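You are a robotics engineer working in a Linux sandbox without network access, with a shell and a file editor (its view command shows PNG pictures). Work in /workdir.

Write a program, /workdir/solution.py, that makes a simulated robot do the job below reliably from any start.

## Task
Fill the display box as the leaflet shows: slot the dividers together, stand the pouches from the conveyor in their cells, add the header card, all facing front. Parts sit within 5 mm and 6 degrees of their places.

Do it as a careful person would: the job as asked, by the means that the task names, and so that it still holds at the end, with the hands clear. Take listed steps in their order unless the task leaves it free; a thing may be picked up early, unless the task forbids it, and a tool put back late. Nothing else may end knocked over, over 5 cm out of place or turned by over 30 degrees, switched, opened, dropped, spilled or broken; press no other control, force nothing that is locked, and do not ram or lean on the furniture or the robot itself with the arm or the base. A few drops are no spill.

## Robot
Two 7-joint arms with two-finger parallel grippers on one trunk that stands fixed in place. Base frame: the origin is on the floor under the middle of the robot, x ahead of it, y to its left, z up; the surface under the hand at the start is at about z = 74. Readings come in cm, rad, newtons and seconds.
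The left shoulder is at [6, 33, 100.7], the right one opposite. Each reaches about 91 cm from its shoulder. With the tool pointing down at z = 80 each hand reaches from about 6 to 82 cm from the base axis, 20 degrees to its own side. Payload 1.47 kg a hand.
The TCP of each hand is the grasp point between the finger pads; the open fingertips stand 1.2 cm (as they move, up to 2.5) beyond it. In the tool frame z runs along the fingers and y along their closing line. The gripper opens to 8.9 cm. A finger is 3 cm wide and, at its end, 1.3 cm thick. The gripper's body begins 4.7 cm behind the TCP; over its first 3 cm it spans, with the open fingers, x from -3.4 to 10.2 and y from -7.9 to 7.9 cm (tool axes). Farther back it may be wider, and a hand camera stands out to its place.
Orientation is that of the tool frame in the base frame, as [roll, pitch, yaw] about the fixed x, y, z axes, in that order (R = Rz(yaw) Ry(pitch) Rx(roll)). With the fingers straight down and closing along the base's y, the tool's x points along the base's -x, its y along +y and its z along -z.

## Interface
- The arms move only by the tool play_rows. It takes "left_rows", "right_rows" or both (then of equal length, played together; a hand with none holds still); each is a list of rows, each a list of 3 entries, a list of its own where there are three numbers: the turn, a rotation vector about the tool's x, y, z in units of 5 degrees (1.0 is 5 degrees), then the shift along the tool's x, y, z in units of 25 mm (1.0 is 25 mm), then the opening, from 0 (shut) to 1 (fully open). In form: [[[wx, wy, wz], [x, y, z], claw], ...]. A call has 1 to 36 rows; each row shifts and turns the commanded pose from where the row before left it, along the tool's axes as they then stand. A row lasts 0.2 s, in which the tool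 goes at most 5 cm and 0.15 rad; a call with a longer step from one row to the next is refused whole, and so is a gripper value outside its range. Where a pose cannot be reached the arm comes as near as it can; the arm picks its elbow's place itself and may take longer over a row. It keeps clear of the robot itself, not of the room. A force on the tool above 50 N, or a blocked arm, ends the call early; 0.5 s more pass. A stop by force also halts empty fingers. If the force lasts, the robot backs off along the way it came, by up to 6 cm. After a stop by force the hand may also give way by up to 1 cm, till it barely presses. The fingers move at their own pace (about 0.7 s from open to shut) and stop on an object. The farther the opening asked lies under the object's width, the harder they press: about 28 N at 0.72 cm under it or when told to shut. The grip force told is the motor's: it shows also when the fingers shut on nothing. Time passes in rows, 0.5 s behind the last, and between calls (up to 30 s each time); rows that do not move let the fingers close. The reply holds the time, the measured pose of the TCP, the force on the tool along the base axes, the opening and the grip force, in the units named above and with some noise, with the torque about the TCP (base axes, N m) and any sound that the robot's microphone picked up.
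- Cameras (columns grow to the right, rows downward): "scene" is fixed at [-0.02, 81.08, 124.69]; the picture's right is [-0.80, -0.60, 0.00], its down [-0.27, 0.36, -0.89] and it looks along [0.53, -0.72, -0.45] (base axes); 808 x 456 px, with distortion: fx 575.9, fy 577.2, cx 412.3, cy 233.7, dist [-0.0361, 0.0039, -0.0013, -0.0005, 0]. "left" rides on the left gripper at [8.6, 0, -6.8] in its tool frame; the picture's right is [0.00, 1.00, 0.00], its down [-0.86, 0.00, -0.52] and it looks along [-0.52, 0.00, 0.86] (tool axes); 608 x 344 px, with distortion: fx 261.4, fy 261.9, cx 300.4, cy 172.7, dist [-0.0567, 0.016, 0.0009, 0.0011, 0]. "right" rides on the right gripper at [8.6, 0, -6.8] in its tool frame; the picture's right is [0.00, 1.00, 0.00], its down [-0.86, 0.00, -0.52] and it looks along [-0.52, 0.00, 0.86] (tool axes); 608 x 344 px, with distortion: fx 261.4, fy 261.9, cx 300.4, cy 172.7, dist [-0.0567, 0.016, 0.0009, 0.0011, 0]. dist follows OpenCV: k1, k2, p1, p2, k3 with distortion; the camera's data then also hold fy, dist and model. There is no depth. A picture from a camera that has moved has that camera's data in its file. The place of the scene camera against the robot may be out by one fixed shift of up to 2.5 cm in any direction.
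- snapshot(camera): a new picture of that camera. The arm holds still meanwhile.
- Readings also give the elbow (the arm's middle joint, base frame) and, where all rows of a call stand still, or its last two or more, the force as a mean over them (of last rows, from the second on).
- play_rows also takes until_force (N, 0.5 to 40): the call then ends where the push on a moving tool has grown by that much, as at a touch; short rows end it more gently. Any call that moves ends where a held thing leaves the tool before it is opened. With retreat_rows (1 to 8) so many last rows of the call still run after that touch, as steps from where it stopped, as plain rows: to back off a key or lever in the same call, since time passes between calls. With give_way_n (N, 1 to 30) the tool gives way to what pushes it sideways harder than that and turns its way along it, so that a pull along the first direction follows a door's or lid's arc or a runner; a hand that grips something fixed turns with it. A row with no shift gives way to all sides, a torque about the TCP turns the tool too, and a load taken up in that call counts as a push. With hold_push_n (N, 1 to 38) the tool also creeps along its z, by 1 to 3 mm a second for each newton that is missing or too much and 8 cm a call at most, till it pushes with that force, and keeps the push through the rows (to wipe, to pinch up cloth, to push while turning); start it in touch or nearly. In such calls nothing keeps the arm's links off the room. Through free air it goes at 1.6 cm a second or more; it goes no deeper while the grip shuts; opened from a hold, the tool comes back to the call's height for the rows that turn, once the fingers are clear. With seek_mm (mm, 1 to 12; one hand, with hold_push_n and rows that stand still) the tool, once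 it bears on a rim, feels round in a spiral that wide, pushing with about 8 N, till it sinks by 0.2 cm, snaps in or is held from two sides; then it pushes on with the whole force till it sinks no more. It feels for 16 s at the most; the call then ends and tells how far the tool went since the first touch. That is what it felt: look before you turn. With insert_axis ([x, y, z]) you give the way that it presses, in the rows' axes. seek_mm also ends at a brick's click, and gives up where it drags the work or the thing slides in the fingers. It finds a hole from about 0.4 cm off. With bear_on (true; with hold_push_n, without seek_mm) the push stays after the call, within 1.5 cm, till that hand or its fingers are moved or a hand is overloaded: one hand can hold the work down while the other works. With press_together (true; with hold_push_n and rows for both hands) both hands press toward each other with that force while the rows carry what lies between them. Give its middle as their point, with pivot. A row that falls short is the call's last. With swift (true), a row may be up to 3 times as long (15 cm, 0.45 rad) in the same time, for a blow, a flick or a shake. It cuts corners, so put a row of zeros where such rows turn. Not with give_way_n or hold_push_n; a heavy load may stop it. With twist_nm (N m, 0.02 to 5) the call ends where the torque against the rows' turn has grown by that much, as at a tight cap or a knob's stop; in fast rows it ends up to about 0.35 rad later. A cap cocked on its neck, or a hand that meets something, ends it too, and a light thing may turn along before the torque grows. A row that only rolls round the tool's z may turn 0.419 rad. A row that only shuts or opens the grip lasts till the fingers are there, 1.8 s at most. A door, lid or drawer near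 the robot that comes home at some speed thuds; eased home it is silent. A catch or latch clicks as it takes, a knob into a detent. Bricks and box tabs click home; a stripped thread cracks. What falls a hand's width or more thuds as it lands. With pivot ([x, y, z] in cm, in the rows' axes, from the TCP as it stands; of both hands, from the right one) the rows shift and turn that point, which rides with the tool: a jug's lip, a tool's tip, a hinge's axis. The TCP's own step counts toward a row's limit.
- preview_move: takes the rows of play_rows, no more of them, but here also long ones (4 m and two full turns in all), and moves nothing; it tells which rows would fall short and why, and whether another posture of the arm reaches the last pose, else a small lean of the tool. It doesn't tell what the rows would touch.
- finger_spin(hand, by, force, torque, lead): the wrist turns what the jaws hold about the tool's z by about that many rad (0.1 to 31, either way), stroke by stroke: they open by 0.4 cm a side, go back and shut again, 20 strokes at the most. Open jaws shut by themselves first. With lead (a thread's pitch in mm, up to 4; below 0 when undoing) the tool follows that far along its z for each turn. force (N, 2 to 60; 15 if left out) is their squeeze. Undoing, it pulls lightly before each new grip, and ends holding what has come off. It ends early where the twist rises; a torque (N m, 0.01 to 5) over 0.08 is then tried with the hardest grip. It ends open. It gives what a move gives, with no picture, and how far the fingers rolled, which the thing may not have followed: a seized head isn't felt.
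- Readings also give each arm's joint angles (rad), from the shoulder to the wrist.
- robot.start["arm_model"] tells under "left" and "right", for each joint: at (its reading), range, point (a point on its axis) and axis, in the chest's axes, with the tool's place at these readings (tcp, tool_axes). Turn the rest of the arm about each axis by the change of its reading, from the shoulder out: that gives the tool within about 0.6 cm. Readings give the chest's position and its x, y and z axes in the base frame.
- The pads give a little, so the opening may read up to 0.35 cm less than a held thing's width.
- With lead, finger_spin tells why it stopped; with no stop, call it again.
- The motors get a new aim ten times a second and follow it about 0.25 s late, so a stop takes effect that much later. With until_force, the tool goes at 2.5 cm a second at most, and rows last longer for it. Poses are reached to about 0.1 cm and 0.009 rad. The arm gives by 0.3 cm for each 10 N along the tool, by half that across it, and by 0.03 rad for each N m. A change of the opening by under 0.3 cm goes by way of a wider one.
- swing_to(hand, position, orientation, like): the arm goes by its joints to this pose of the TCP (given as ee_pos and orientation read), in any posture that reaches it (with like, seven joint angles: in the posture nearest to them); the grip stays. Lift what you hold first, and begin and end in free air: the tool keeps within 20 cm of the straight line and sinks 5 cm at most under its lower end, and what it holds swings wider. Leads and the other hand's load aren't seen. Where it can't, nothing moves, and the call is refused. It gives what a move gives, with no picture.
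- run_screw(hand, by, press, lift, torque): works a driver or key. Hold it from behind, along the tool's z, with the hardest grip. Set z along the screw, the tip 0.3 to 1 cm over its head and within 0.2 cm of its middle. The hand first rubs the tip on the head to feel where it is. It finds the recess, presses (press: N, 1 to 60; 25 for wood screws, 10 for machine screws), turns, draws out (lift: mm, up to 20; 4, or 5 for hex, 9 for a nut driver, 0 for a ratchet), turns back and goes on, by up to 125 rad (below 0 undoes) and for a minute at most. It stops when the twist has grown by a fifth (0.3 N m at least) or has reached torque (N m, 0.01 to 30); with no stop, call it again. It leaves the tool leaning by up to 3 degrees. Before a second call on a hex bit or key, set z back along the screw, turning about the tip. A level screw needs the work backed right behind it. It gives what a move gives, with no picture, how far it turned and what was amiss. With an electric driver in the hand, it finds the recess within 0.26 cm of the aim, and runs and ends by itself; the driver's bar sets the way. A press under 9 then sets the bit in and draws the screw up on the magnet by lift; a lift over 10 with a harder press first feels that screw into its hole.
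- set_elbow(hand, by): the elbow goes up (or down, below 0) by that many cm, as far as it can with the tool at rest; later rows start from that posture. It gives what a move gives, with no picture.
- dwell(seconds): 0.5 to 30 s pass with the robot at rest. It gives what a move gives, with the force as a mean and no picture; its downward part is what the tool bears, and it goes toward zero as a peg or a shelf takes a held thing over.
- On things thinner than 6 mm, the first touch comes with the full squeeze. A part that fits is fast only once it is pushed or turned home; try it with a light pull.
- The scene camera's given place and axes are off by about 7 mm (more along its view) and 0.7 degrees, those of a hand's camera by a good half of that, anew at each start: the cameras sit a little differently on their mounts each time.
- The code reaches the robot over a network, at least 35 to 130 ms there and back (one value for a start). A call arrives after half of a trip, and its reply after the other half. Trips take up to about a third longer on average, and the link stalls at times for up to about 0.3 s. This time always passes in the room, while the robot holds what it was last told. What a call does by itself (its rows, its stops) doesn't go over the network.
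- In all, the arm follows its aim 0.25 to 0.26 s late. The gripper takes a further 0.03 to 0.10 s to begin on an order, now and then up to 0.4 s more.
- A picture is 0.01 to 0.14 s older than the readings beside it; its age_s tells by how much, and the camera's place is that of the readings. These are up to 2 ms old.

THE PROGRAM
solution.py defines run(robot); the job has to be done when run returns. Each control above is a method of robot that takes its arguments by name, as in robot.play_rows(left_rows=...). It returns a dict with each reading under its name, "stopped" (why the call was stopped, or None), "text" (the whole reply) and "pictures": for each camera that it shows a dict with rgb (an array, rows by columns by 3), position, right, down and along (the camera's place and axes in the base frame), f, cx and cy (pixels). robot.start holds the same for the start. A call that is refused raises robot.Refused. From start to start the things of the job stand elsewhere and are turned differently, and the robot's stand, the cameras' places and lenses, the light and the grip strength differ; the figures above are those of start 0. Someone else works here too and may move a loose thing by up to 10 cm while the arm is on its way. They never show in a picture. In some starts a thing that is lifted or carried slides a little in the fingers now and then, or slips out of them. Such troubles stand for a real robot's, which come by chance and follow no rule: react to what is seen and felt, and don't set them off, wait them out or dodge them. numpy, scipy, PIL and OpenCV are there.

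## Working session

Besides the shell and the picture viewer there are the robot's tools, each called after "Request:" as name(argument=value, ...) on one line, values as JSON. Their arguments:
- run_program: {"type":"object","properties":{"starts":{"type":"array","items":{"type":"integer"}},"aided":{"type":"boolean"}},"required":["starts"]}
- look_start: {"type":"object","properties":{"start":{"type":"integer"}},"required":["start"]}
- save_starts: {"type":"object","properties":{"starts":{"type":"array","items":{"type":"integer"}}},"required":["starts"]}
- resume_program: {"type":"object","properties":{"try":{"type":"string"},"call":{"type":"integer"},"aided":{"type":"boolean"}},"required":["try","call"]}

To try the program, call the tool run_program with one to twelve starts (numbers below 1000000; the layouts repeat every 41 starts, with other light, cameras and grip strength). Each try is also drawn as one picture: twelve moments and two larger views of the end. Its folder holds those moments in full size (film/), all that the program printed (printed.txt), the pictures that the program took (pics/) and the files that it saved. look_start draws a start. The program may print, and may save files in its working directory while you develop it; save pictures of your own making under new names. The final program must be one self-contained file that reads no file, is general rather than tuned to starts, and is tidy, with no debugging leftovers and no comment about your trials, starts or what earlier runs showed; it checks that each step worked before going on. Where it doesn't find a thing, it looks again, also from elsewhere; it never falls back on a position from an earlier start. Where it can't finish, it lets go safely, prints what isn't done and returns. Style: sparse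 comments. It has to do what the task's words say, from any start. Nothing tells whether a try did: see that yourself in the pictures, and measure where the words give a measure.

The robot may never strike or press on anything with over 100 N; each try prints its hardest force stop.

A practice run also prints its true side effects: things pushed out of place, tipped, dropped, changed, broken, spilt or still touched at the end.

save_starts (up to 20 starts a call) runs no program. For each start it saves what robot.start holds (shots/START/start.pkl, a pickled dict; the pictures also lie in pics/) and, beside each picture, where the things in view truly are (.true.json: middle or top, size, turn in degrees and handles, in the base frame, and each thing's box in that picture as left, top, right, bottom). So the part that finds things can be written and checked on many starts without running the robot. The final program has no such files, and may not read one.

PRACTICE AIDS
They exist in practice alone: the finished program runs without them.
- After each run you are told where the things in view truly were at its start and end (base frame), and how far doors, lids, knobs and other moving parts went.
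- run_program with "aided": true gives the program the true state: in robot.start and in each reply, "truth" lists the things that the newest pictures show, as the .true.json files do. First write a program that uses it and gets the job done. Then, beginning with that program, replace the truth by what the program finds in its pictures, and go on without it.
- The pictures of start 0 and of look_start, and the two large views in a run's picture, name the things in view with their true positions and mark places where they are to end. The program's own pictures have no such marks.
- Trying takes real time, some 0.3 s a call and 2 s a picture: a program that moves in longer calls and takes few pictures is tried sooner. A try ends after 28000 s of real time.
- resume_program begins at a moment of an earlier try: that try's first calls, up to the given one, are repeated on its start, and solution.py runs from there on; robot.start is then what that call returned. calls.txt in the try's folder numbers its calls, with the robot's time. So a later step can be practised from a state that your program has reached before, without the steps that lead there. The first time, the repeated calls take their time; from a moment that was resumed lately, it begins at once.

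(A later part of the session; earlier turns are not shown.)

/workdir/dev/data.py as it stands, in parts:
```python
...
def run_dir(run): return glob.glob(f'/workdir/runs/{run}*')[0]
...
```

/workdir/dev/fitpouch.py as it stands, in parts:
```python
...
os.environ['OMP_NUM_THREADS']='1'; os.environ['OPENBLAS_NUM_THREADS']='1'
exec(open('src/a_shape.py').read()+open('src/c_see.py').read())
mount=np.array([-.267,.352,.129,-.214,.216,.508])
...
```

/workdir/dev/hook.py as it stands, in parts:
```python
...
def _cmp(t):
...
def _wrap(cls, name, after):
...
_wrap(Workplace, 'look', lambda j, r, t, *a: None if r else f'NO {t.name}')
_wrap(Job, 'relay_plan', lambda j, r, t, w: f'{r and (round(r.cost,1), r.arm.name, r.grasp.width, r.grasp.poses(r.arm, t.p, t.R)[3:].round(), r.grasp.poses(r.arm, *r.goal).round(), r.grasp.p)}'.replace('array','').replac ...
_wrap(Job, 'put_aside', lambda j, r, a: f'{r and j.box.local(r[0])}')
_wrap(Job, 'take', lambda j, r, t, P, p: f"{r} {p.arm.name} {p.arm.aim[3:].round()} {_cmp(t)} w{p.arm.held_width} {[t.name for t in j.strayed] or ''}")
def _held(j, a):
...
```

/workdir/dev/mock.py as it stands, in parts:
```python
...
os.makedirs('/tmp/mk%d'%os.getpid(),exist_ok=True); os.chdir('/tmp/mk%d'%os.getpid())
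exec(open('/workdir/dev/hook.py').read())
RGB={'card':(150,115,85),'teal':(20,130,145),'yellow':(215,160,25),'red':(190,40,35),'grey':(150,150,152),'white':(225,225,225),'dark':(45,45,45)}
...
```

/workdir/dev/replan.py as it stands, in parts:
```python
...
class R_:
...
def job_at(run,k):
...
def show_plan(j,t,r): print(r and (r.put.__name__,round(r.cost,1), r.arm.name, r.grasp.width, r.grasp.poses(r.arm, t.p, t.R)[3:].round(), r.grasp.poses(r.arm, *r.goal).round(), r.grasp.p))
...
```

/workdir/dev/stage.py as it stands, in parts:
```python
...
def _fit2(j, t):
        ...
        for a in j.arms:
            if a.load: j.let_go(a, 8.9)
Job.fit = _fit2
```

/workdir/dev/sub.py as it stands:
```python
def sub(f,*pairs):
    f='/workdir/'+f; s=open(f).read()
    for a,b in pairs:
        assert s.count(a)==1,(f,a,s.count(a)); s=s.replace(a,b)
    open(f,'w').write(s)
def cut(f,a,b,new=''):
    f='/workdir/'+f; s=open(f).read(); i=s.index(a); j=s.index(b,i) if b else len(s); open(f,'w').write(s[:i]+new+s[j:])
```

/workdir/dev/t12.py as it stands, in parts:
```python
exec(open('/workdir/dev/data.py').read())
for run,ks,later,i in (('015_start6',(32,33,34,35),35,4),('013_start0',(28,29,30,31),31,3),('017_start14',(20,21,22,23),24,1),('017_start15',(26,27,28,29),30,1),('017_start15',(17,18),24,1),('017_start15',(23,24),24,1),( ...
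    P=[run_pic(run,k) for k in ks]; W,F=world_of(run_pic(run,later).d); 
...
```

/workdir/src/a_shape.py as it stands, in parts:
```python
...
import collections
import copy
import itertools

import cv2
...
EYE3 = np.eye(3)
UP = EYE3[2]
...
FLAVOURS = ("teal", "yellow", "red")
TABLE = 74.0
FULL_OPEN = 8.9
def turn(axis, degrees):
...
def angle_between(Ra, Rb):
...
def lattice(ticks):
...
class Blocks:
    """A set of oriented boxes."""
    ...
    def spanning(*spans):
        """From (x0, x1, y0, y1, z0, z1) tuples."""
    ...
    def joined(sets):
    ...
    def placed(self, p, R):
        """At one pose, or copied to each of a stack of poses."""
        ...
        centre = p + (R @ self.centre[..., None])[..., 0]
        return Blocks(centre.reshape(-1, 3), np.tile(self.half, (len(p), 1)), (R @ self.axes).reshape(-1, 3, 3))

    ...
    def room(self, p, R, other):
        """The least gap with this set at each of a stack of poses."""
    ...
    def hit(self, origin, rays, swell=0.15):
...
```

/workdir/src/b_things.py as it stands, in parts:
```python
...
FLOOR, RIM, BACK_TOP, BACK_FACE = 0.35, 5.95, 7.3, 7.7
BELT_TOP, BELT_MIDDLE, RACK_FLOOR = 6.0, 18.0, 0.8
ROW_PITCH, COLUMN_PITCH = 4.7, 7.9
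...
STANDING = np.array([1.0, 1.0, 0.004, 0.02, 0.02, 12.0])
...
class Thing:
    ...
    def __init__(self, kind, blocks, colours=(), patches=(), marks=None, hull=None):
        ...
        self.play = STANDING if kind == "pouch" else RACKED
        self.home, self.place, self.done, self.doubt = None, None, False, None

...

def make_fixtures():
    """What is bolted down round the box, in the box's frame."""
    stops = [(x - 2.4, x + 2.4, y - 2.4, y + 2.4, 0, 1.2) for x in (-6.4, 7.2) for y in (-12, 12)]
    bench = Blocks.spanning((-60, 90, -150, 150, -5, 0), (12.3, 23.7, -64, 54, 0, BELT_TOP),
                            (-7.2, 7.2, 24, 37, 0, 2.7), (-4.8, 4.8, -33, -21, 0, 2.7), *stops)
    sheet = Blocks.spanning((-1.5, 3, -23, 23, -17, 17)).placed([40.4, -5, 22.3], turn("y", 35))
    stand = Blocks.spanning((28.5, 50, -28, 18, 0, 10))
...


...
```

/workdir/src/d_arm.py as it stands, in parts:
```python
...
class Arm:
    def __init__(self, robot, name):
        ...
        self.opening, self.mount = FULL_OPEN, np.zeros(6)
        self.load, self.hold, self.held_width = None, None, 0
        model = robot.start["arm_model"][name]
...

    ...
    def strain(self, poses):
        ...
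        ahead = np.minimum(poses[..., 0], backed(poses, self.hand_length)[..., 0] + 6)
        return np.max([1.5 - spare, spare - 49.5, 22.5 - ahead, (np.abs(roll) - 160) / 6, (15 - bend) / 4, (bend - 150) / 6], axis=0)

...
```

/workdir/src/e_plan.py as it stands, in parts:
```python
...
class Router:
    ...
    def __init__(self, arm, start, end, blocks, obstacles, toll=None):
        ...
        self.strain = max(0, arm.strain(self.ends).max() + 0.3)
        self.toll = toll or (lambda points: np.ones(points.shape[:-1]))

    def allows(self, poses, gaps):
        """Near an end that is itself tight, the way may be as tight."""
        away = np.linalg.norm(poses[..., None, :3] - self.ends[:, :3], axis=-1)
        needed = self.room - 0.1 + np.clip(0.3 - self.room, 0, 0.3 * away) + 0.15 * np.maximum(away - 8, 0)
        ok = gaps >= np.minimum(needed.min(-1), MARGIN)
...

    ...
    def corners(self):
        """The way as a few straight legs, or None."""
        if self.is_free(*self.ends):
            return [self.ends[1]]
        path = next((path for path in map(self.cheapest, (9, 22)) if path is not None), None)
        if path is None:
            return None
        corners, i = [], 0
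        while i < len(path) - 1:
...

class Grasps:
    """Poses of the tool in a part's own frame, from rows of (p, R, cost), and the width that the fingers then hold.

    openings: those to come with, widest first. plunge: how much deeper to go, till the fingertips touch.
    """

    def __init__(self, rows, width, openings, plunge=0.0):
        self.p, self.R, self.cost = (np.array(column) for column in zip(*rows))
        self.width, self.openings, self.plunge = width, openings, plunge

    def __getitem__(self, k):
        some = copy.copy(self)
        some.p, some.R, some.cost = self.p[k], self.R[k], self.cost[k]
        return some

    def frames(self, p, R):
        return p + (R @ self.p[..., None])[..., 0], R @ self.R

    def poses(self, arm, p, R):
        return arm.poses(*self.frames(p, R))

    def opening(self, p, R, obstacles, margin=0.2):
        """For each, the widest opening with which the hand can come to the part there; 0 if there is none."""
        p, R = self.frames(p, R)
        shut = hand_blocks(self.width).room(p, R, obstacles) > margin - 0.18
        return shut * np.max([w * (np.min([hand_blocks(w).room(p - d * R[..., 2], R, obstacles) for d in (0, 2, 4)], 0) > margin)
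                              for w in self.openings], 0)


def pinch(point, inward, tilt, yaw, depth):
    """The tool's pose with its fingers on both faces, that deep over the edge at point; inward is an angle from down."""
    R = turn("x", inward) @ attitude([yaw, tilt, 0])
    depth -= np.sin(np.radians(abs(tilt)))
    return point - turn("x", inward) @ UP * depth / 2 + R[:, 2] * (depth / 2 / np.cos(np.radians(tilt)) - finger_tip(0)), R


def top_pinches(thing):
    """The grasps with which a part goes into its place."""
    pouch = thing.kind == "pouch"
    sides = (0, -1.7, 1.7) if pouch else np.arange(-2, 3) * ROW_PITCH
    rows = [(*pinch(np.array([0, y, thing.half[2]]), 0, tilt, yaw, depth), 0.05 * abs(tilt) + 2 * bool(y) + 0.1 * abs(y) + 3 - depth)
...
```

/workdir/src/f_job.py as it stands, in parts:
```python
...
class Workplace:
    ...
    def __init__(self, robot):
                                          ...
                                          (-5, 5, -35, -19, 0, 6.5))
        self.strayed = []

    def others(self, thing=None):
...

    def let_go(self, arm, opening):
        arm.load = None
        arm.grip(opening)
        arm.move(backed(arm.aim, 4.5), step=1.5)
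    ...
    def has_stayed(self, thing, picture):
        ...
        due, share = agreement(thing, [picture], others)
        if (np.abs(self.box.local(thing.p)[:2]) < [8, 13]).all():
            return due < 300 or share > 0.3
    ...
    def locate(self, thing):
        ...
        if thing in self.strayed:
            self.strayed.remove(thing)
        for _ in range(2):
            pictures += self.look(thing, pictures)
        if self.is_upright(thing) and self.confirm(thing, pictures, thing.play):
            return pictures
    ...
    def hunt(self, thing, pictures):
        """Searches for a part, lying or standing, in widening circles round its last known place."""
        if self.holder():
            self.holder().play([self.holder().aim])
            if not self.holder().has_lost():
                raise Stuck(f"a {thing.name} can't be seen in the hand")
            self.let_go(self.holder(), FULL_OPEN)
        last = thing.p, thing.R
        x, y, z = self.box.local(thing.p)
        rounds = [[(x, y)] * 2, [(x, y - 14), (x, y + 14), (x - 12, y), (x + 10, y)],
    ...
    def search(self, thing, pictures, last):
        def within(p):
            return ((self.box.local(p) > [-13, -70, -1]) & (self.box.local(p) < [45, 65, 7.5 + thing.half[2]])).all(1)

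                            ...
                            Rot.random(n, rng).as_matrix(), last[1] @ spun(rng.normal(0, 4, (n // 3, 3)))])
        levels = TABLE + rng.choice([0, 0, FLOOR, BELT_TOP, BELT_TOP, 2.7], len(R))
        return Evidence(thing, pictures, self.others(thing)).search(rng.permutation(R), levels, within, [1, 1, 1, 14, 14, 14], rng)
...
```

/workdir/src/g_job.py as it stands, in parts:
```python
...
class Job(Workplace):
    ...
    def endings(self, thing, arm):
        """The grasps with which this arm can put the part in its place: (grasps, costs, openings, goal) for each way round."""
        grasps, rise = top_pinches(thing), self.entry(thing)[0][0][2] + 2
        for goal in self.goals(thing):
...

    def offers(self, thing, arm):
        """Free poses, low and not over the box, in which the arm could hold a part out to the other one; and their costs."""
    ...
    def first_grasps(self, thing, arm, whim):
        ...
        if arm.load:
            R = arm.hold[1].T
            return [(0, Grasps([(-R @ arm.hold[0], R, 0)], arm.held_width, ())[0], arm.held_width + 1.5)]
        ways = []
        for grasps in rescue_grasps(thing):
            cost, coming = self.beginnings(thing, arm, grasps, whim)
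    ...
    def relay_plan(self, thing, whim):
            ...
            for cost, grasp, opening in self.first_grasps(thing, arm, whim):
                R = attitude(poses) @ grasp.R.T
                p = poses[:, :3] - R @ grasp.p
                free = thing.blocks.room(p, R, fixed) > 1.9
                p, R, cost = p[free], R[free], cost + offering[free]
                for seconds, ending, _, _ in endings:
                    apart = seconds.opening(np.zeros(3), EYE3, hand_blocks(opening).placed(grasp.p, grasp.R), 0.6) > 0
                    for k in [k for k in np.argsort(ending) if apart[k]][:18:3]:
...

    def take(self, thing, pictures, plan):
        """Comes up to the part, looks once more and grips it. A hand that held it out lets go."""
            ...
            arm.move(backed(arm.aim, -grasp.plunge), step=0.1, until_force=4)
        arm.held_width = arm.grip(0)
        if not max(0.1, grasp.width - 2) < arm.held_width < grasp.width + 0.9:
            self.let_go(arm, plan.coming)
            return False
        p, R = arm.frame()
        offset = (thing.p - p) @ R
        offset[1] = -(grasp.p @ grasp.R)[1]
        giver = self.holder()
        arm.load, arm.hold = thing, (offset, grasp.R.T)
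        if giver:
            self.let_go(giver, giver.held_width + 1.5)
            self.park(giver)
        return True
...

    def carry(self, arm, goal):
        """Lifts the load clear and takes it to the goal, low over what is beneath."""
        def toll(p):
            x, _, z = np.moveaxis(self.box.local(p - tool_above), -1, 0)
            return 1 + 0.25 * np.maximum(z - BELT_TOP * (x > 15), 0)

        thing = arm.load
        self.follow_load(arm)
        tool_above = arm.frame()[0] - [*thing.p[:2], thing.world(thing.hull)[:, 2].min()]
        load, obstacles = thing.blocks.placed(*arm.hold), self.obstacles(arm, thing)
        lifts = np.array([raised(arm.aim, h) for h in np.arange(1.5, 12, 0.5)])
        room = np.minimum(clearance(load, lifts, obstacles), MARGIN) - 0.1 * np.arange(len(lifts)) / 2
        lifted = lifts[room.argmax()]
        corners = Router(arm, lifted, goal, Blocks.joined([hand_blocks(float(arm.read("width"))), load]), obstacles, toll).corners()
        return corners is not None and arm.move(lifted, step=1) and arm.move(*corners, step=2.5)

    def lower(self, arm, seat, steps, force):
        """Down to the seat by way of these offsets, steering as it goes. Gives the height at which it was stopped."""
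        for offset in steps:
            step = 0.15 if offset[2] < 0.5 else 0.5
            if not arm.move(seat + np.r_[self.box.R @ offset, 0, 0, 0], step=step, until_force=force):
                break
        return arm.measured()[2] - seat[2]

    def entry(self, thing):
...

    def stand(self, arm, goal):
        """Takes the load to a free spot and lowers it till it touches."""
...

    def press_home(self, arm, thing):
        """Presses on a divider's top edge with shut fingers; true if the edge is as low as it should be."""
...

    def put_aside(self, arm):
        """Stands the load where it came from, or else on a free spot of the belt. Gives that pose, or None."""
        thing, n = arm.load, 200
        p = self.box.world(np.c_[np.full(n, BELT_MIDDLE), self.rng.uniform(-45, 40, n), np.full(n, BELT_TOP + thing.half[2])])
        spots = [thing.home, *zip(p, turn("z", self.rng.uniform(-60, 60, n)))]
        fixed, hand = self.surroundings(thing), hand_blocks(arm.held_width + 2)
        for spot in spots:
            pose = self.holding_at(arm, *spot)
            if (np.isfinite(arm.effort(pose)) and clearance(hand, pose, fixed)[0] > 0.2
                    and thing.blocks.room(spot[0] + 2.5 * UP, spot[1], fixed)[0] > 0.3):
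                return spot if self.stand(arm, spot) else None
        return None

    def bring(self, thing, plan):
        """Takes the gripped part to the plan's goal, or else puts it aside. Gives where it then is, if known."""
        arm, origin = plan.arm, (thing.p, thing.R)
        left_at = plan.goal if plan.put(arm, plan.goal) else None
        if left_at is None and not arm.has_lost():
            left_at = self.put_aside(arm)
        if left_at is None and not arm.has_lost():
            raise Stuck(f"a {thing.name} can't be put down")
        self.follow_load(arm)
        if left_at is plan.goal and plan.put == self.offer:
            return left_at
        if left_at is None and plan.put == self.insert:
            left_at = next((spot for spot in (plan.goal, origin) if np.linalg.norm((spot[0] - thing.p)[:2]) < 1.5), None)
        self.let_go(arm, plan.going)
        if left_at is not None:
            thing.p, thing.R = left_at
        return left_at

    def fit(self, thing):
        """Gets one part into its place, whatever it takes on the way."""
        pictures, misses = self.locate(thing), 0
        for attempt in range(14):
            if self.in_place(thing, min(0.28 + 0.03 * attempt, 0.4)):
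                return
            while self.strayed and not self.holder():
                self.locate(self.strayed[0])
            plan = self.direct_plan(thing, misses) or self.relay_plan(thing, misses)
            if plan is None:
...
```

View /workdir/dev/v.png

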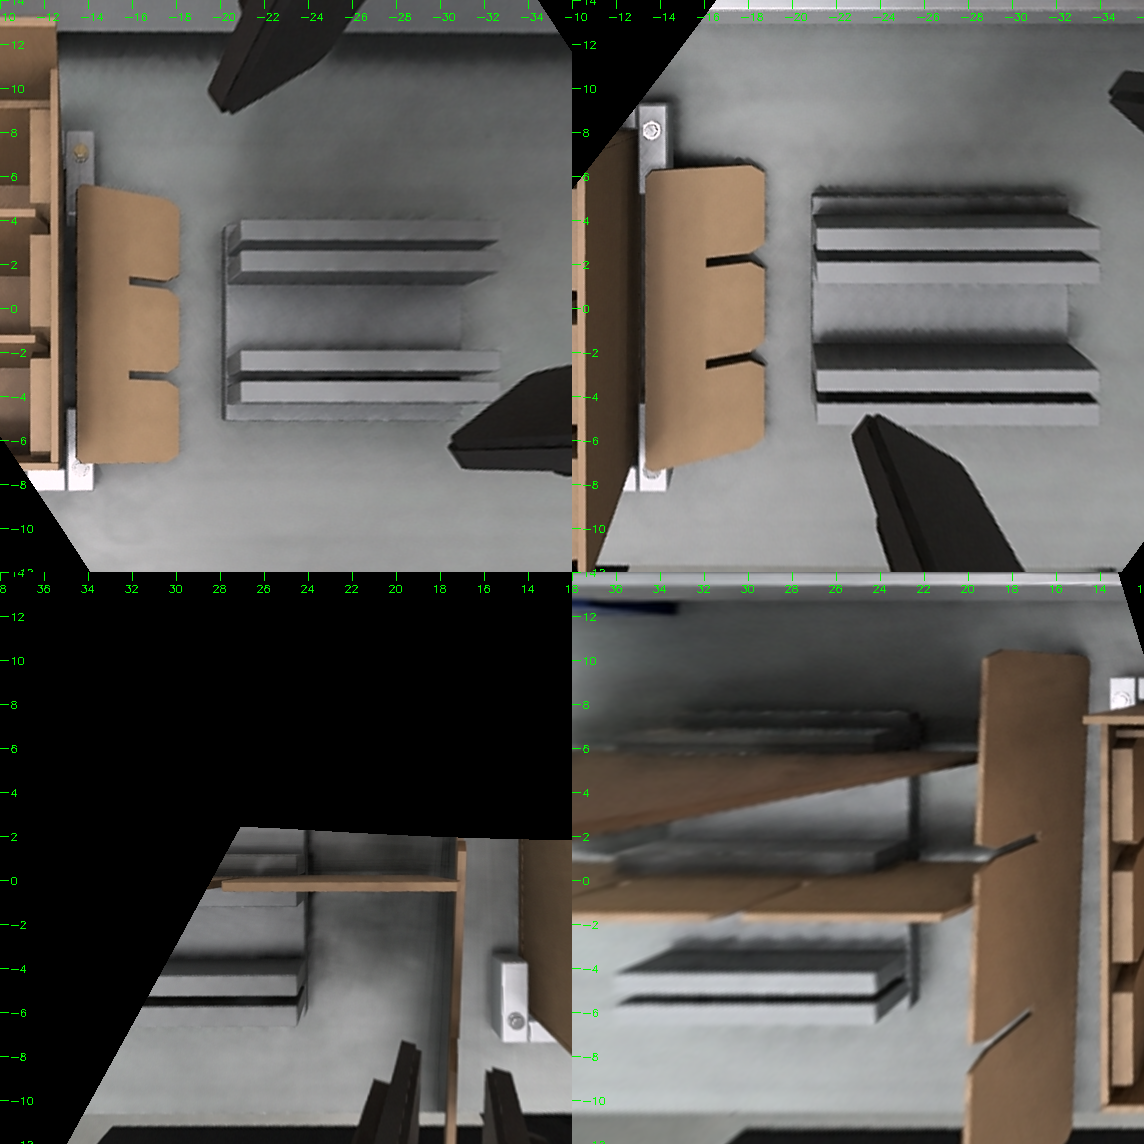

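```bash
cd /workdir && python3 -c "
import cv2,numpy as np
a=[cv2.imread(f'runs/019_start0/p{n:03d}.png') for n in (48,49,50,51)]
cv2.imwrite('dev/v.png',np.vstack([np.hstack(a[:2]),np.hstack(a[2:])]))"
```

```text
(no output)
```

View /workdir/dev/v.png

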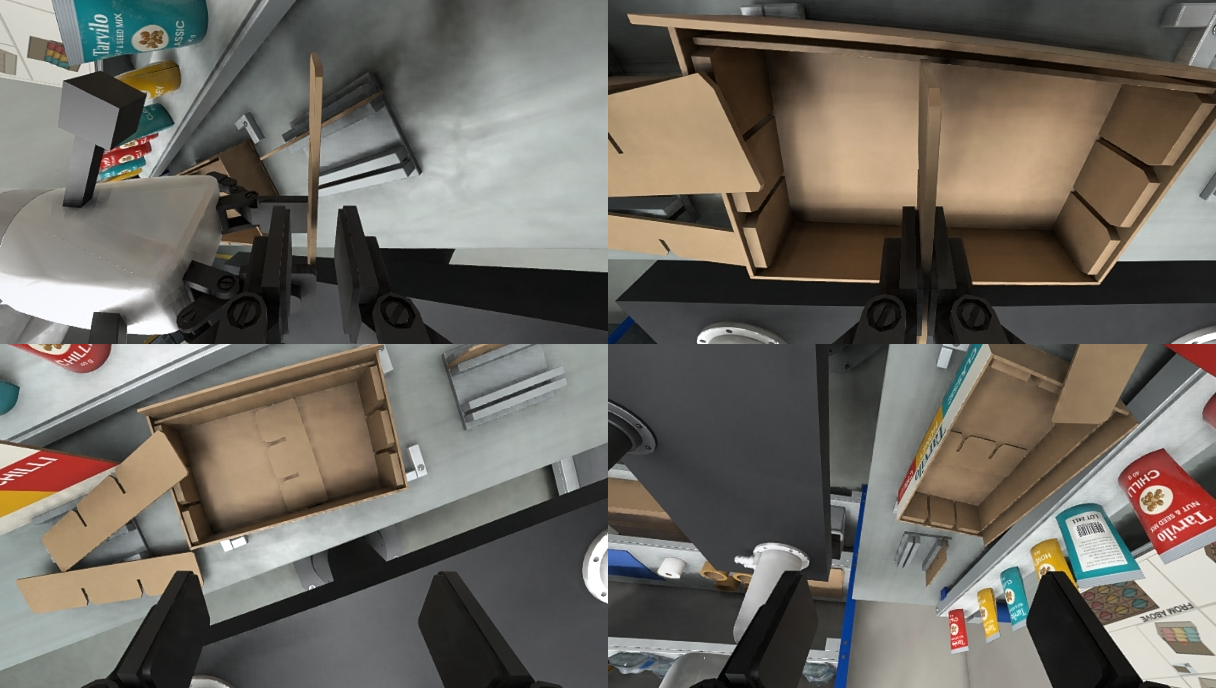

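```bash
cd /workdir && python3 -c "
import cv2,numpy as np
a=[cv2.imread(f'runs/017_start14/p{n:03d}.png') for n in (23,24)]
cv2.imwrite('dev/v.png',np.hstack(a))"; cat > /tmp/r.py <<'E'
import sys; sys.argv=['x','017_start14']
exec(open('/workdir/dev/replan.py').read())
j,W=job_at('017_start14',24); t=W[1]; print(t.name,j.box.local(t.p),t.R, j.box.local(W[2].p))
g=edge_pinches(t); arm=j.arms[0]; e=arm.effort(g.poses(arm,t.p,t.R)); g=g[np.isfinite(e)]; print(len(g.p))
p,R=g.frames(t.p,t.R)
for o in j.others(t)[:9]:
    r=hand_blocks(1.4).room(p,R,o.solid()); print(o.name,(r>.2).sum())
r=hand_blocks(1.4).room(p,R,j.surroundings(t)); k=np.argsort(-r)[:6]; print(r[k],g.p[k],g.poses(arm,t.p,t.R)[k])
E
python3 /tmp/r.py
```

```text
long divider [-1.17 25.61  3.07] [[ 0.86 -0.   -0.52]
 [-0.   -1.    0.  ]
 [-0.52 -0.   -0.86]] [-0.06 30.58  3.55]
372
box 258
bench 121
leaflet 372
front panel 372
long divider 51
short divider 372
short divider 372
header card 43
teal pouch 372
[ 0.02 -0.94 -1.01 -1.15 -1.29 -1.42] [[-0.    9.57 -3.72]
 [-0.   12.   -3.72]
 [-0.    9.19 -2.42]
 [-0.    9.93 -3.52]
 [-0.    7.05 -3.52]
 [-0.    9.28 -2.22]] [[ 52.73  21.12  80.25  89.86 -30.04 -31.07]
 [ 52.72  18.68  80.26  89.86 -15.04 -31.07]
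 [ 52.06  21.5   79.14  89.86 -30.04 -31.07]
 [ 52.63  20.75  80.09  89.86 -45.04 -31.07]
 [ 52.64  23.64  80.09  89.86 -45.04 -31.07]
 [ 51.96  21.41  78.97  89.86 -45.04 -31.07]]
```

View /workdir/dev/v.png

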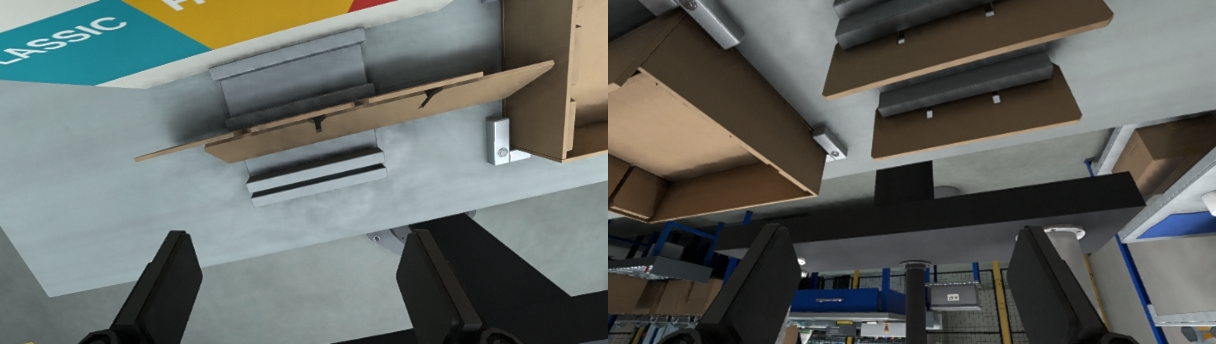

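```bash
cd /workdir && cp -r src old/src_ctx4 && python3 - <<'P'
exec(open('/workdir/dev/sub.py').read())
# fixtures
cut('src/b_things.py','    stops = [(x - 2.4','    sheet = Blocks','''    stops = [(x - 2.15, x + 2.15, y - 2.2, y + 2.2, 0, 1.2) for x in (-6.35, 7.2) for y in (-12.15, 12.15)]
    racks = [(-7.3, 7.3, 24, 37, 0, RACK_FLOOR), (-5, 5, -33, -21, 0, RACK_FLOOR)]
    racks += [(x - 1.25, x + 1.25, y - 6.1, y + 6.1, 0, RACK_TOP) for x, y in ((-5.5, 30.5), (0, 30.5), (5.5, 30.5), (-3, -27), (3, -27))]
    bench = Blocks.spanning((TABLE_EDGE, 90, -150, 150, -8, 0), (12.3, 23.7, -66, 51, 0, BELT_TOP), *racks, *stops)
''')
sub('src/b_things.py',('BELT_TOP, BELT_MIDDLE, RACK_FLOOR = 6.0, 18.0, 0.8','BELT_TOP, BELT_MIDDLE, RACK_FLOOR, RACK_TOP, TABLE_EDGE = 6.0, 18.0, 0.8, 2.7, -13.2'))
sub('src/d_arm.py',('spare - 49.5','spare - 47.5'),('self.load, self.hold, self.held_width = None, None, 0','self.load, self.hold, self.held_width, self.release = None, None, 0, FULL_OPEN'))
# router: strict first
sub('src/e_plan.py',
('''        self.toll = toll or (lambda points: np.ones(points.shape[:-1]))
''','''        self.toll = toll or (lambda points: np.ones(points.shape[:-1]))
        self.grace = 0
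'''),
('''"""Near an end that is itself tight, the way may be as tight."""''','''"""Within the grace distance of an end that is itself tight, the way may be as tight."""'''),
('0.15 * np.maximum(away - 8, 0)','0.2 * np.maximum(away - self.grace, 0)'),
('''        if self.is_free(*self.ends):
            return [self.ends[1]]
        path = next((path for path in map(self.cheapest, (9, 22)) if path is not None), None)
        if path is None:
            return None
''','''        for self.grace, spare in ((2.5, 9), (9, 9), (9, 22)):
            if self.is_free(*self.ends):
                return [self.ends[1]]
            path = self.cheapest(spare)
            if path is not None:
                break
        else:
            return None
'''))
cut('src/e_plan.py','class Grasps:',None,'''class Grasps:
    """Ways to grip a part, from rows of (the tool's pose in the part's frame as it comes, the same once it holds, cost).

    width: what the fingers then hold. openings: those to come with. plunge: how much deeper to go, till the fingertips touch.
    """

    def __init__(self, rows, width, openings, plunge=0.0):
        self.p, self.R, self.held_p, self.held_R, self.cost = map(np.array, zip(*((*a, *b, cost) for a, b, cost in rows)))
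        self.width, self.openings, self.plunge = width, openings, plunge

    def __getitem__(self, k):
        some = copy.copy(self)
        some.p, some.R, some.held_p, some.held_R, some.cost = (a[k] for a in (self.p, self.R, self.held_p, self.held_R, self.cost))
        return some

    def frames(self, p, R):
        return p + (R @ self.p[..., None])[..., 0], R @ self.R

    def poses(self, arm, p, R):
        return arm.poses(*self.frames(p, R))

    def opening(self, p, R, obstacles, margin=0.2):
        """For each, the widest opening with which the hand can come to the part there; 0 if there is none."""
        p, R = self.frames(p, R)
        widest = np.zeros(len(p))
        left = np.flatnonzero(hand_blocks(self.width).room(p, R, obstacles) > margin - 0.18)
        for width in sorted(self.openings, reverse=True):
            k = left[widest[left] == 0]
            for back in (0, 2, 4):
                k = k[hand_blocks(width).room(p[k] - back * R[k, :, 2], R[k], obstacles) > margin]
            widest[k] = width
        return widest


def pinch(point, inward, tilt, yaw, depth, skew=0):
    """The tool's pose with its fingers on both faces, that deep over the edge at point, as it comes and once it holds.

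    inward is an angle from down. Fingers that come askew to the faces swing the part into line as they lift it.
    """
    edge = turn("x", inward)
    half = (depth - np.sin(np.radians(abs(tilt)))) / 2
    frames = [edge @ turn("y", angle) @ attitude([yaw, tilt, 0]) for angle in (skew, 0)]
    return [(point - edge @ UP * half + R[:, 2] * (half / np.cos(np.radians(tilt)) - finger_tip(0)), R) for R in frames]


@functools.lru_cache(None)
def top_pinches(kind):
    """The grasps with which a part goes into its place."""
    pouch, half = kind == "pouch", make_part(kind).half
    sides = (0, -1.7, 1.7) if pouch else np.arange(-2, 3) * ROW_PITCH
    rows = [(*pinch(np.array([0, y, half[2]]), 0, tilt, yaw, depth), 0.05 * abs(tilt) + 2 * bool(y) + 0.1 * abs(y) + 3 - depth)
            for y, tilt, yaw, depth in itertools.product(sides, range(-35, 36, 5), (90, 270), (1.55,) if pouch else (3.2, 1.9))
            if abs(y) < half[1] - 1.5]
    return Grasps(rows, 0.3, (3.5, 2.2) if pouch else (2.0, 1.4))


def edge_pinches(thing, skew, depths, openings):
    """The fingers on both faces: anywhere round a card's edge, or on a pouch's seal."""
    _, y, z = thing.half
    if thing.kind == "pouch":
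        spots = [((0, s * y, z + 0.1), -90 * s) for s in (-1, 1)] + [((0, s * (y - 0.6), z), 0) for s in (-1, 1)]
    else:
        spots = [((0, u, s * z), 90 - 90 * s) for s in (-1, 1) for u in np.linspace(0.8 - y, y - 0.8, 9)]
        spots += [((0, s * y, v), -90 * s) for s in (-1, 1) for v in np.linspace(0.8 - z, z - 0.8, int(z))]
    tilts = range(-30, 31, 15) if skew else range(-60, 61, 15)
    rows = [(*pinch(np.array(point), inward, tilt, yaw, depth, angle), 0.03 * abs(tilt) + 0.1 * np.linalg.norm(point) + 3 - depth + skew / 15)
            for (point, inward), tilt, yaw, depth, angle in itertools.product(spots, tilts, (90, 270), depths, {skew, -skew})]
    return Grasps(rows, 0.3, openings)


def clamps(width, closing, spots, depths, openings, plunge=0.0):
    """The fingers on two opposite sides of a part that is that wide along its closing axis, from all round."""
    base = {"x": turn("z", 90), "y": EYE3, "z": turn("x", 90)}[closing]
    rows = []
    for spot, depth, flip, angle in itertools.product(spots, depths, (0, 180), range(0, 360, 15)):
        R = base @ turn("y", angle) @ turn("z", flip)
        pose = spot + R[:, 2] * (depth - finger_tip(width)), R
        if not plunge or abs(R[0, 2]) > (0.99 if depth < 0.5 else 0.7):
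            rows.append((pose, pose, 3 - depth + 0.1 * np.linalg.norm(spot)))
    return Grasps(rows, width, openings, plunge)


@functools.lru_cache(None)
def rescue_grasps(kind):
    """Sets of grasps for a part that has fallen."""
    thing = make_part(kind)
    if kind == "pouch":
        sets = [edge_pinches(thing, 0, (1.7,), (3.5, 2.2, 1.4)), edge_pinches(thing, 25, (1.7,), (3.5, 2.4)),
                clamps(4.7, "y", [z * UP for z in (-3, -1, 1)], (0.5, 0.9, 1.8), (FULL_OPEN, 7.8)),
                clamps(3.2, "x", [-3.2 * UP], (0.4, 1.5), (5.5, 4.4))]
    else:
        sets = [edge_pinches(thing, 0, (3, 1.7), (3.5, 2.2, 1.4)), edge_pinches(thing, 20, (2,), (3.5, 2.2)),
                edge_pinches(thing, 45, (2.4,), (4.2, 3.3))]
    if "divider" in kind:
        spots = [y * EYE3[1] for y in np.linspace(1 - thing.half[1], thing.half[1] - 1, 11)]
        sets.append(clamps(2 * thing.half[2], "z", spots, (-0.35, 0.3, 1.2), (6.8, 6.2), 0.8))
    return [grasps[wrist_blocks(grasps.width).room(grasps.p, grasps.R, thing.blocks) > 0.3] for grasps in sets]
''')
sub('src/a_shape.py',('import copy\n','import copy\nimport functools\n'))
sub('src/b_things.py',('def make_fixtures():','''def make_part(kind, flavour=FLAVOURS[0]):
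    return make_pouch(flavour) if kind == "pouch" else make_header() if kind == "header card" else make_divider(kind)


def make_fixtures():'''))
P
grep -n "blank\|def hit" src/*.py | head -3
```

```text
src/a_shape.py:110:    def hit(self, origin, rays, swell=0.15):
src/b_things.py:93:            blank = np.hypot(p[1] / 1.7, (z + 0.5) / 1.45) < 1
src/b_things.py:96:            blank, chance = abs(p[1]) < 2.45 and -4 < z < 3.4, 0.92
```

```bash
cd /workdir && python3 - <<'P'
exec(open('/workdir/dev/sub.py').read())
g='src/g_job.py'
sub(g,('top_pinches(thing), self','top_pinches(thing.kind), self'),('rescue_grasps(thing):','rescue_grasps(thing.kind):'),
('''            R = arm.hold[1].T
            return [(0, Grasps([(-R @ arm.hold[0], R, 0)], arm.held_width, ())[0], arm.held_width + 1.5)]
''','''            pose = -arm.hold[1].T @ arm.hold[0], arm.hold[1].T
            return [(0, Grasps([(pose, pose, 0)], arm.held_width, ())[0], arm.release)]
'''),
('''                R = attitude(poses) @ grasp.R.T
                p = poses[:, :3] - R @ grasp.p
                free = thing.blocks.room(p, R, fixed) > 1.9
                p, R, cost = p[free], R[free], cost + offering[free]
''','''                R = attitude(poses) @ grasp.held_R.T
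                p = poses[:, :3] - R @ grasp.held_p
                cost = cost + offering + 0.03 * np.linalg.norm(p - thing.p, axis=1) + self.drop_hazard(p)
                free = thing.blocks.room(p, R, fixed) > 1.9
                p, R, cost = p[free], R[free], cost[free]
                giver = hand_blocks(opening).placed(grasp.held_p, grasp.held_R)
'''),
('hand_blocks(opening).placed(grasp.p, grasp.R), 0.6)','giver, 0.6)'),
('''    def offers(self, thing, arm):''','''    def drop_hazard(self, p):
        """Grows where a part that fell from there would miss the table, or land behind the belt."""
        x = self.box.local(p)[..., 0]
        return 0.5 * np.maximum(np.maximum(-5.5 - x, x - BELT_MIDDLE - 2), 0)

    def offers(self, thing, arm):'''),
('''    def take(self, thing, pictures, plan):''','''    def slide_goals(self, thing):
        """Level shifts along which a lying part meets nothing, each with the pose in which it then rests."""
        n, fixed = 160, self.surroundings(thing)
        shifts = turn("z", self.rng.uniform(0, 360, n))[:, :, 0] * self.rng.uniform(1.5, 18, (n, 1))
        track = thing.p + 0.45 * UP + shifts[:, None] * np.linspace(0, 1, 20)[:, None]
        room = thing.blocks.room(track, thing.R, fixed).reshape(n, -1)
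        free = room.min(1) > np.clip(room[0, 0] - 0.05, -0.3, 0.15)
        fall = fixed.hit(track[:, -1], -UP, 0)
        free &= (fall < 5) & (self.box.local(track[:, -1])[:, 0] > TABLE_EDGE + 2.5)
        flat = Rot.align_vectors([np.sign(thing.R[2, 0]) * UP], [thing.R[:, 0]])[0].as_matrix() @ thing.R
        for shift, end, drop in list(zip(shifts[free], track[free, -1], fall[free]))[:30]:
            rest = end + (thing.half[0] - drop) * UP
            lies_flat = thing.kind != "pouch" and thing.blocks.room(rest + 0.2 * UP, flat, fixed)[0] > 0.1
            yield shift, (rest, flat) if lies_flat else (thing.p + shift, thing.R)

    def slide(self, thing):
        """Presses on a lying part with shut fingers and draws it to where it can be gripped."""
        if abs(thing.R[2, 0]) < 0.6:
            return False
        here, fixed, options = (thing.p, thing.R), self.surroundings(thing), []
        R = attitude(lattice([range(0, 360, 30), (0, -15, 15, -30, 30), (0, -15, 15)]).reshape(-1, 3))
        top = thing.p + (10 - thing.solid().hit(thing.p + 10 * UP, -UP, 0)) * UP
        for shift, (thing.p, thing.R) in list(self.slide_goals(thing)):
            costs = [way[0] for arm in self.arms for way in self.first_grasps(thing, arm, 0)]
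            cost = min(costs) - np.log(len(costs)) + 0.1 * np.linalg.norm(shift) if costs else 20 + self.rng.random()
            for arm in self.arms:
                track = np.array([arm.poses(top + share * shift - finger_tip(0) * R[:, :, 2], R) for share in np.linspace(0, 1, 7)])
                effort = arm.effort(track).max(0) - 5 * R[:, 2, 2]
                room = clearance(hand_blocks(0), raised(track, 1), fixed).reshape(track.shape[:2]).min(0)
                effort = np.where(room > 0.3, arm.effort(track).max(0) + 6 * (1 + R[:, 2, 2]), np.inf)
                options.append((cost + effort.min(), arm, track[0, effort.argmin()], shift))
        thing.p, thing.R = here
        for cost, arm, touch, shift in sorted(options, key=lambda option: option[0])[:3]:
            self.use(arm)
            arm.opening = 0
            if np.isfinite(cost) and self.travel(arm, raised(touch, 4)):
                arm.move(raised(touch, -1.5), step=0.25, until_force=3)
                arm.move(arm.aim + np.r_[shift, 0, 0, 0], step=0.5, hold_push_n=5)
                arm.move(raised(arm.aim, 4.5), step=1.5)
                thing.p = thing.p + shift
                return True
        return False

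    def take(self, thing, pictures, plan):'''),
('''                effort = arm.effort(track).max(0) - 5 * R[:, 2, 2]
''',''),
('''        arm.held_width = arm.grip(0)
        if not max(0.1, grasp.width - 2) < arm.held_width < grasp.width + 0.9:
''','''        width = arm.grip(0)
        if not max(0.1, grasp.width - 1.2) < width < grasp.width + 0.9 + angle_between(grasp.R, grasp.held_R) / 25:
'''),
('''        offset = (thing.p - p) @ R
        offset[1] = -(grasp.p @ grasp.R)[1]
        giver = self.holder()
        arm.load, arm.hold = thing, (offset, grasp.R.T)
        if giver:
            self.let_go(giver, giver.held_width + 1.5)
''','''        miss = ((thing.p - p) @ R + grasp.p @ grasp.R) * [1, 0, 1]
        giver = self.holder()
        arm.load, arm.hold = thing, (miss - grasp.held_p @ grasp.held_R, grasp.held_R.T)
        arm.held_width, arm.release = min(width, grasp.width + 0.3), plan.going
        if giver:
            self.let_go(giver)
'''),
('''            self.let_go(arm, plan.coming)
            return False''','''            arm.release = plan.coming
            self.let_go(arm)
            return False'''))
cut(g,'    def carry(self, arm, goal):','    def lower(','''    def carry(self, arm, goal):
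        """Lifts the load clear and takes it to the goal, low over what is beneath; a load that starts aslant, by feel."""
        def toll(p):
            x, _, z = np.moveaxis(self.box.local(p - tool_above), -1, 0)
            return 1 + 0.25 * np.maximum(z - BELT_TOP * (x > 15), 0) + self.drop_hazard(p - tool_above)

        thing = arm.load
        load, obstacles = thing.blocks.placed(*arm.hold), self.obstacles(arm, thing)
        for retry in (False, True):
            self.follow_load(arm)
            tool_above = arm.frame()[0] - [*thing.p[:2], thing.world(thing.hull)[:, 2].min()]
            guard = {"until_force": 10} if retry or thing.R[2, 2] < 0.99 else {}
            heights = np.arange(1.5, 20, 0.5)
            lifts = np.array([raised(arm.aim, h) for h in heights])
            room = np.minimum(clearance(load, lifts, obstacles), MARGIN)
            lifted = lifts[np.argmax(np.minimum(room, 4 * room) - 0.08 * heights - 3 * np.maximum(arm.strain(lifts), 0))]
            corners = Router(arm, lifted, goal, Blocks.joined([hand_blocks(arm.held_width), load]), obstacles, toll).corners()
            if arm.move(lifted, step=1) and corners is not None and arm.move(*corners, step=2.5, **guard):
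                return True
            if arm.has_lost():
                break
        return False

''')
cut(g,'    def stand(self, arm, goal):','    def press_home(')
cut(g,'    def put_aside(self, arm):',None,'''    def put_aside(self, arm):
        """Lowers the load till it touches, where it came from, else on a free spot, at worst where it is; and lets go."""
        thing, n = arm.load, 300
        fixed, hand = self.surroundings(thing), hand_blocks(arm.release)
        x, level = (np.full(n, BELT_MIDDLE), BELT_TOP) if thing.kind == "pouch" else (self.rng.uniform(-4, 5, n), 0)
        p = self.box.world(np.c_[x, self.rng.uniform(-52, 52 - 2 * level, n), np.full(n, level + thing.half[2])])
        spots = [(thing.home, 0.3)] + [(spot, 1.9) for spot in zip(p, turn("z", self.rng.uniform(-90, 90, n)))]
        for (p, R), margin in spots:
            pose = self.holding_at(arm, p, R)
            if (np.isfinite(arm.effort(pose)) and clearance(hand, pose, fixed)[0] > 0.2
                    and thing.blocks.room(p + 2.5 * UP, R, fixed)[0] > margin):
                if self.carry(arm, raised(pose, 3)):
                    arm.settle(raised(pose, 3))
                break
        if not arm.has_lost():
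            self.follow_load(arm)
            arm.move(raised(arm.aim, TABLE - 1 - thing.world(thing.hull)[:, 2].min()), step=0.25, until_force=3)
        self.follow_load(arm)
        if np.linalg.norm(thing.p - p) < 0.6:
            thing.p, thing.R = p, R
        self.let_go(arm)

    def bring(self, thing, plan):
        """Takes the gripped part to the plan's goal, or else puts it aside. Tells whether it should be at the goal."""
        arm, origin = plan.arm, (thing.p, thing.R)
        arrived = plan.put(arm, plan.goal)
        self.follow_load(arm)
        if arrived and plan.put == self.offer:
            return True
        if not arrived and not arm.has_lost():
            self.put_aside(arm)
            return False
        self.let_go(arm)
        for spot in (plan.goal, origin):
            if plan.put == self.insert and np.linalg.norm((spot[0] - thing.p)[:2]) < 1.5:
                thing.p, thing.R = spot
                return spot is plan.goal
        thing.fallen = True
        return False

    def check_hold(self, arm):
        """Learns from pictures how the part sits in the hand that holds it out. Gives the pictures."""
        thing, pictures = arm.load, []
        self.follow_load(arm)
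        for _ in range(2):
            pictures += self.look(thing, pictures)
        arm.play([arm.aim])
        if arm.has_lost():
            self.let_go(arm)
            return self.hunt(thing, pictures)
        squeezed = thing.kind == "pouch" and arm.held_width > 3.8
        for fits in (lambda: self.confirm(thing, pictures, ANYHOW / 2), lambda: self.pin_down(thing, pictures, thing.R)):
            if not squeezed and fits():
                p, R = arm.frame()
                arm.hold = (thing.p - p) @ R, R.T @ thing.R
                break
            self.follow_load(arm)
        return pictures

    def fit(self, thing):
        """Gets one part into its place, whatever it takes on the way."""
        misses = 0
        for attempt in range(18):
            pictures = self.check_hold(self.holder()) if self.holder() else self.locate(thing)
            if self.in_place(thing, min(0.28 + 0.03 * attempt, 0.4)):
                return
            while self.strayed and not self.holder():
                self.locate(self.strayed[0])
            plan = self.direct_plan(thing, misses) or self.relay_plan(thing, misses)
            if self.holder() and (plan is None or misses % 3 == 2):
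                self.put_aside(self.holder())
                misses += 1
            elif plan is None:
                if not self.slide(thing):
                    raise Stuck(f"a {thing.name} can't be reached")
            elif not plan.arm.load and not self.take(thing, pictures, plan):
                misses += 1
            elif self.bring(thing, plan) and plan.put == self.insert and "divider" in thing.kind:
                if self.press_home(plan.arm, thing):
                    return
                thing.fallen = True
        raise Stuck(f"a {thing.name} won't go into its place")

    def recheck_pouches(self, pouches):
        """Looks over the filled box, and refits the pouches that no longer sit right."""
        for _ in range(3):
            pictures = []
            for pouch in pouches[::2]:
                pictures += self.look(pouch, pictures[-1:], (22, 28))
            for pouch in pouches:
                before = pouch.p, pouch.R
                pouch.done = self.is_upright(pouch) and self.confirm(pouch, pictures, STANDING / 2) and self.in_place(pouch, 0.4)
                if not pouch.done:
                    pouch.p, pouch.R = before
            grips = self.grips
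            for pouch in pouches:
                if not pouch.done:
                    self.fit(pouch)
                    pouch.done = True
            if self.grips == grips:
                return

    def work(self):
        self.survey()
        order = self.assign()
        for thing in order:
            if thing.kind == "header card":
                self.recheck_pouches([t for t in order if t.kind == "pouch"])
            grips = self.grips
            self.fit(thing)
            thing.done = True
        if self.grips > grips + 1:
            self.recheck_pouches([t for t in order if t.kind == "pouch"])

    def withdraw(self):
        """Puts down what is still held and takes both hands clear."""
        if self.holder():
            self.put_aside(self.holder())
        for arm in sorted(self.arms, key=lambda arm: arm is not self.arm):
            self.park(arm)


def run(robot):
    job = Job(robot)
    for step in (job.work, job.withdraw):
        try:
            step()
        except (Stuck, robot.Refused) as trouble:
            print("Stopped:", trouble)
    missing = [thing.name for thing in job.cards + job.pouches if not thing.done]
    print("Not in place: " + ", ".join(missing) if missing else "The display box is filled.")
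''')
sub(g,('''        giver = self.holder()
        arm.load, arm.hold''','''        giver, self.grips = self.holder(), self.grips + 1
        arm.load, arm.hold'''))
f='src/f_job.py'
sub(f,('        self.strayed = []\n','        self.strayed, self.grips = [], 0\n'),
('''    def let_go(self, arm, opening):
        arm.load = None
        arm.grip(opening)''','''    def let_go(self, arm):
        arm.load = None
        arm.grip(arm.release)'''),
('if (np.abs(self.box.local(thing.p)[:2]) < [8, 13]).all():','if self.holder() or (np.abs(self.box.local(thing.p)[:2]) < [8, 13]).all():'),
('''            self.strayed.remove(thing)
        for _ in range(2):''','''            self.strayed.remove(thing)
        if thing.fallen:
            return self.hunt(thing, pictures)
        for _ in range(2):'''),
('''        if self.holder():
            self.holder().play([self.holder().aim])
            if not self.holder().has_lost():
                raise Stuck(f"a {thing.name} can't be seen in the hand")
            self.let_go(self.holder(), FULL_OPEN)
        last = thing.p, thing.R
''','''        last, thing.fallen = (thing.p, thing.R), False
'''),
('[-13, -70, -1]) & (self.box.local(p) < [45, 65,','[-15, -66, -1]) & (self.box.local(p) < [45, 66,'),('BELT_TOP, BELT_TOP, 2.7]','BELT_TOP, BELT_TOP, RACK_TOP]'))
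sub('src/b_things.py',('self.home, self.place, self.done, self.doubt = None, None, False, None','self.home, self.place, self.done, self.fallen, self.doubt = None, None, False, False, None'))
# dev tools
sub('dev/hook.py',("_wrap(Job, 'put_aside', lambda j, r, a: f'{r and j.box.local(r[0])}')","_wrap(Job, 'put_aside', lambda j, r, a: f'{j.box.local(a.aim[:3])}')\n_wrap(Job, 'slide', lambda j, r, t: f'{r} {_cmp(t)}')\n_wrap(Job, 'check_hold', lambda j, r, a: f'{a.load and _cmp(a.load)}')\n_wrap(Job, 'recheck_pouches', lambda j, r, P: ' '.join(_cmp(t).split('ERR')[-1] for t in P))"),
 ("w{p.arm.held_width}","w{p.arm.read('width')}"),
 ("(round(r.cost,1), r.arm.name, r.grasp.width, r.grasp.poses(r.arm, t.p, t.R)[3:].round(), r.grasp.poses(r.arm, *r.goal).round(), r.grasp.p)","(round(r.cost,1), r.arm.name, r.grasp.width, round(angle_between(r.grasp.R, r.grasp.held_R)), j.box.local(r.goal[0]).round())"))
sub('dev/stage.py',('j.let_go(a, 8.9)','j.put_aside(a)'))
sub('dev/inject.py',('j.let_go(a, 8.9)','j.put_aside(a)'))
P
cat > /tmp/r.py <<'E'
import sys; sys.argv=['x','017_start14']
exec(open('/workdir/dev/replan.py').read())
def T(run,k,i):
    R_.start=pickle.load(open(f"/workdir/shots/{int(run.split('start')[1])%41}/start.pkl",'rb'))
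    j,W=job_at(run,k); t=W[i]; print(t.name,j.box.local(t.p)); t0=time.time()
    r=j.direct_plan(t,0) or j.relay_plan(t,0); show_plan(j,t,r); print(time.time()-t0)
    if r is None:
        j.use=lambda a:None; j.travel=lambda a,g:print(a.name,j.box.local(g[:3]),g[3:]) or True
        for a in j.arms: a.move=lambda g,**k:None
        print(j.slide(t),j.box.local(t.p),time.time()-t0)
T('017_start14',24,1)
def fix(run,k,i,p,R):
    d=pickle.load(open(f'{run_dir(run)}/p{k:03d}.pkl','rb')); print([ (n,np.round(q,1)) for n,q,_ in d['things'][1:5]])
T('018_start16',35,4); T('018_start18',40,4)
E
python3 /tmp/r.py
```

```text
long divider [-1.17 25.61  3.07]
None
2.305159330368042
False [-1.17 25.61  3.07] 2.3051998615264893
short divider [ -0.3  -15.95   0.35]
None
2.0744569301605225Traceback (most recent call last):
  File "/tmp/r.py", line 14, in <module>
    T('018_start16',35,4); T('018_start18',40,4)
    ~^^^^^^^^^^^^^^^^^^^^
  File "/tmp/r.py", line 10, in T
    print(j.slide(t),j.box.local(t.p),time.time()-t0)
          ~~~~~~~^^^
  File "<string>", line 1331, in slide
  File "<string>", line 1314, in slide_goals
  File "<string>", line 94, in room
  File "<string>", line 86, in gaps
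  File "<string>", line 77, in separators
IndexError: index 1 is out of bounds for axis 0 with size 1
```

```bash
cd /workdir && python3 - <<'P'
exec(open('/workdir/dev/sub.py').read())
sub('src/a_shape.py',("return Blocks(centre.reshape(-1, 3), np.tile(self.half, (len(p), 1)), (R @ self.axes).reshape(-1, 3, 3))",
"axes = np.broadcast_to(R @ self.axes, centre.shape + (3,))\n        return Blocks(centre.reshape(-1, 3), np.tile(self.half, (len(centre), 1)), axes.reshape(-1, 3, 3))"))
sub('src/e_plan.py',("np.linspace(0.8 - y, y - 0.8, 9)","np.linspace(0.8 - y, y - 0.8, int(1.6 * y))"),
("edge_pinches(thing, 20, (2,), (3.5, 2.2)),\n                edge_pinches(thing, 45, (2.4,), (4.2, 3.3))]","edge_pinches(thing, 17, (2,), (3.5, 2.0)),\n                edge_pinches(thing, 32, (2,), (3.5, 2.5)), edge_pinches(thing, 47, (2.4,), (4.2, 3.3))]"))
P
python3 /tmp/r.py
```

```text
long divider [-1.17 25.61  3.07]
('offer', np.float64(12.8), 'left', 0.3, array([90., 30.,  1.]), array([ 52., -14.,  89., 222., -81.,  30.]), array([-0.75,  9.45, -3.2 ]))
8.603934526443481
short divider [ -0.3  -15.95   0.35]
None
2.343235492706299
False [ -0.3  -15.95   0.35] 2.5087761878967285
short divider [0.   3.98 3.1 ]
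('insert', np.float64(0.3), 'right', 0.3, array([360.,  -0.,  -0.]), array([ 52.,  14.,  79., 360.,  -0.,  -0.]), array([0.  , 0.  , 2.05]))
0.3457012176513672
```

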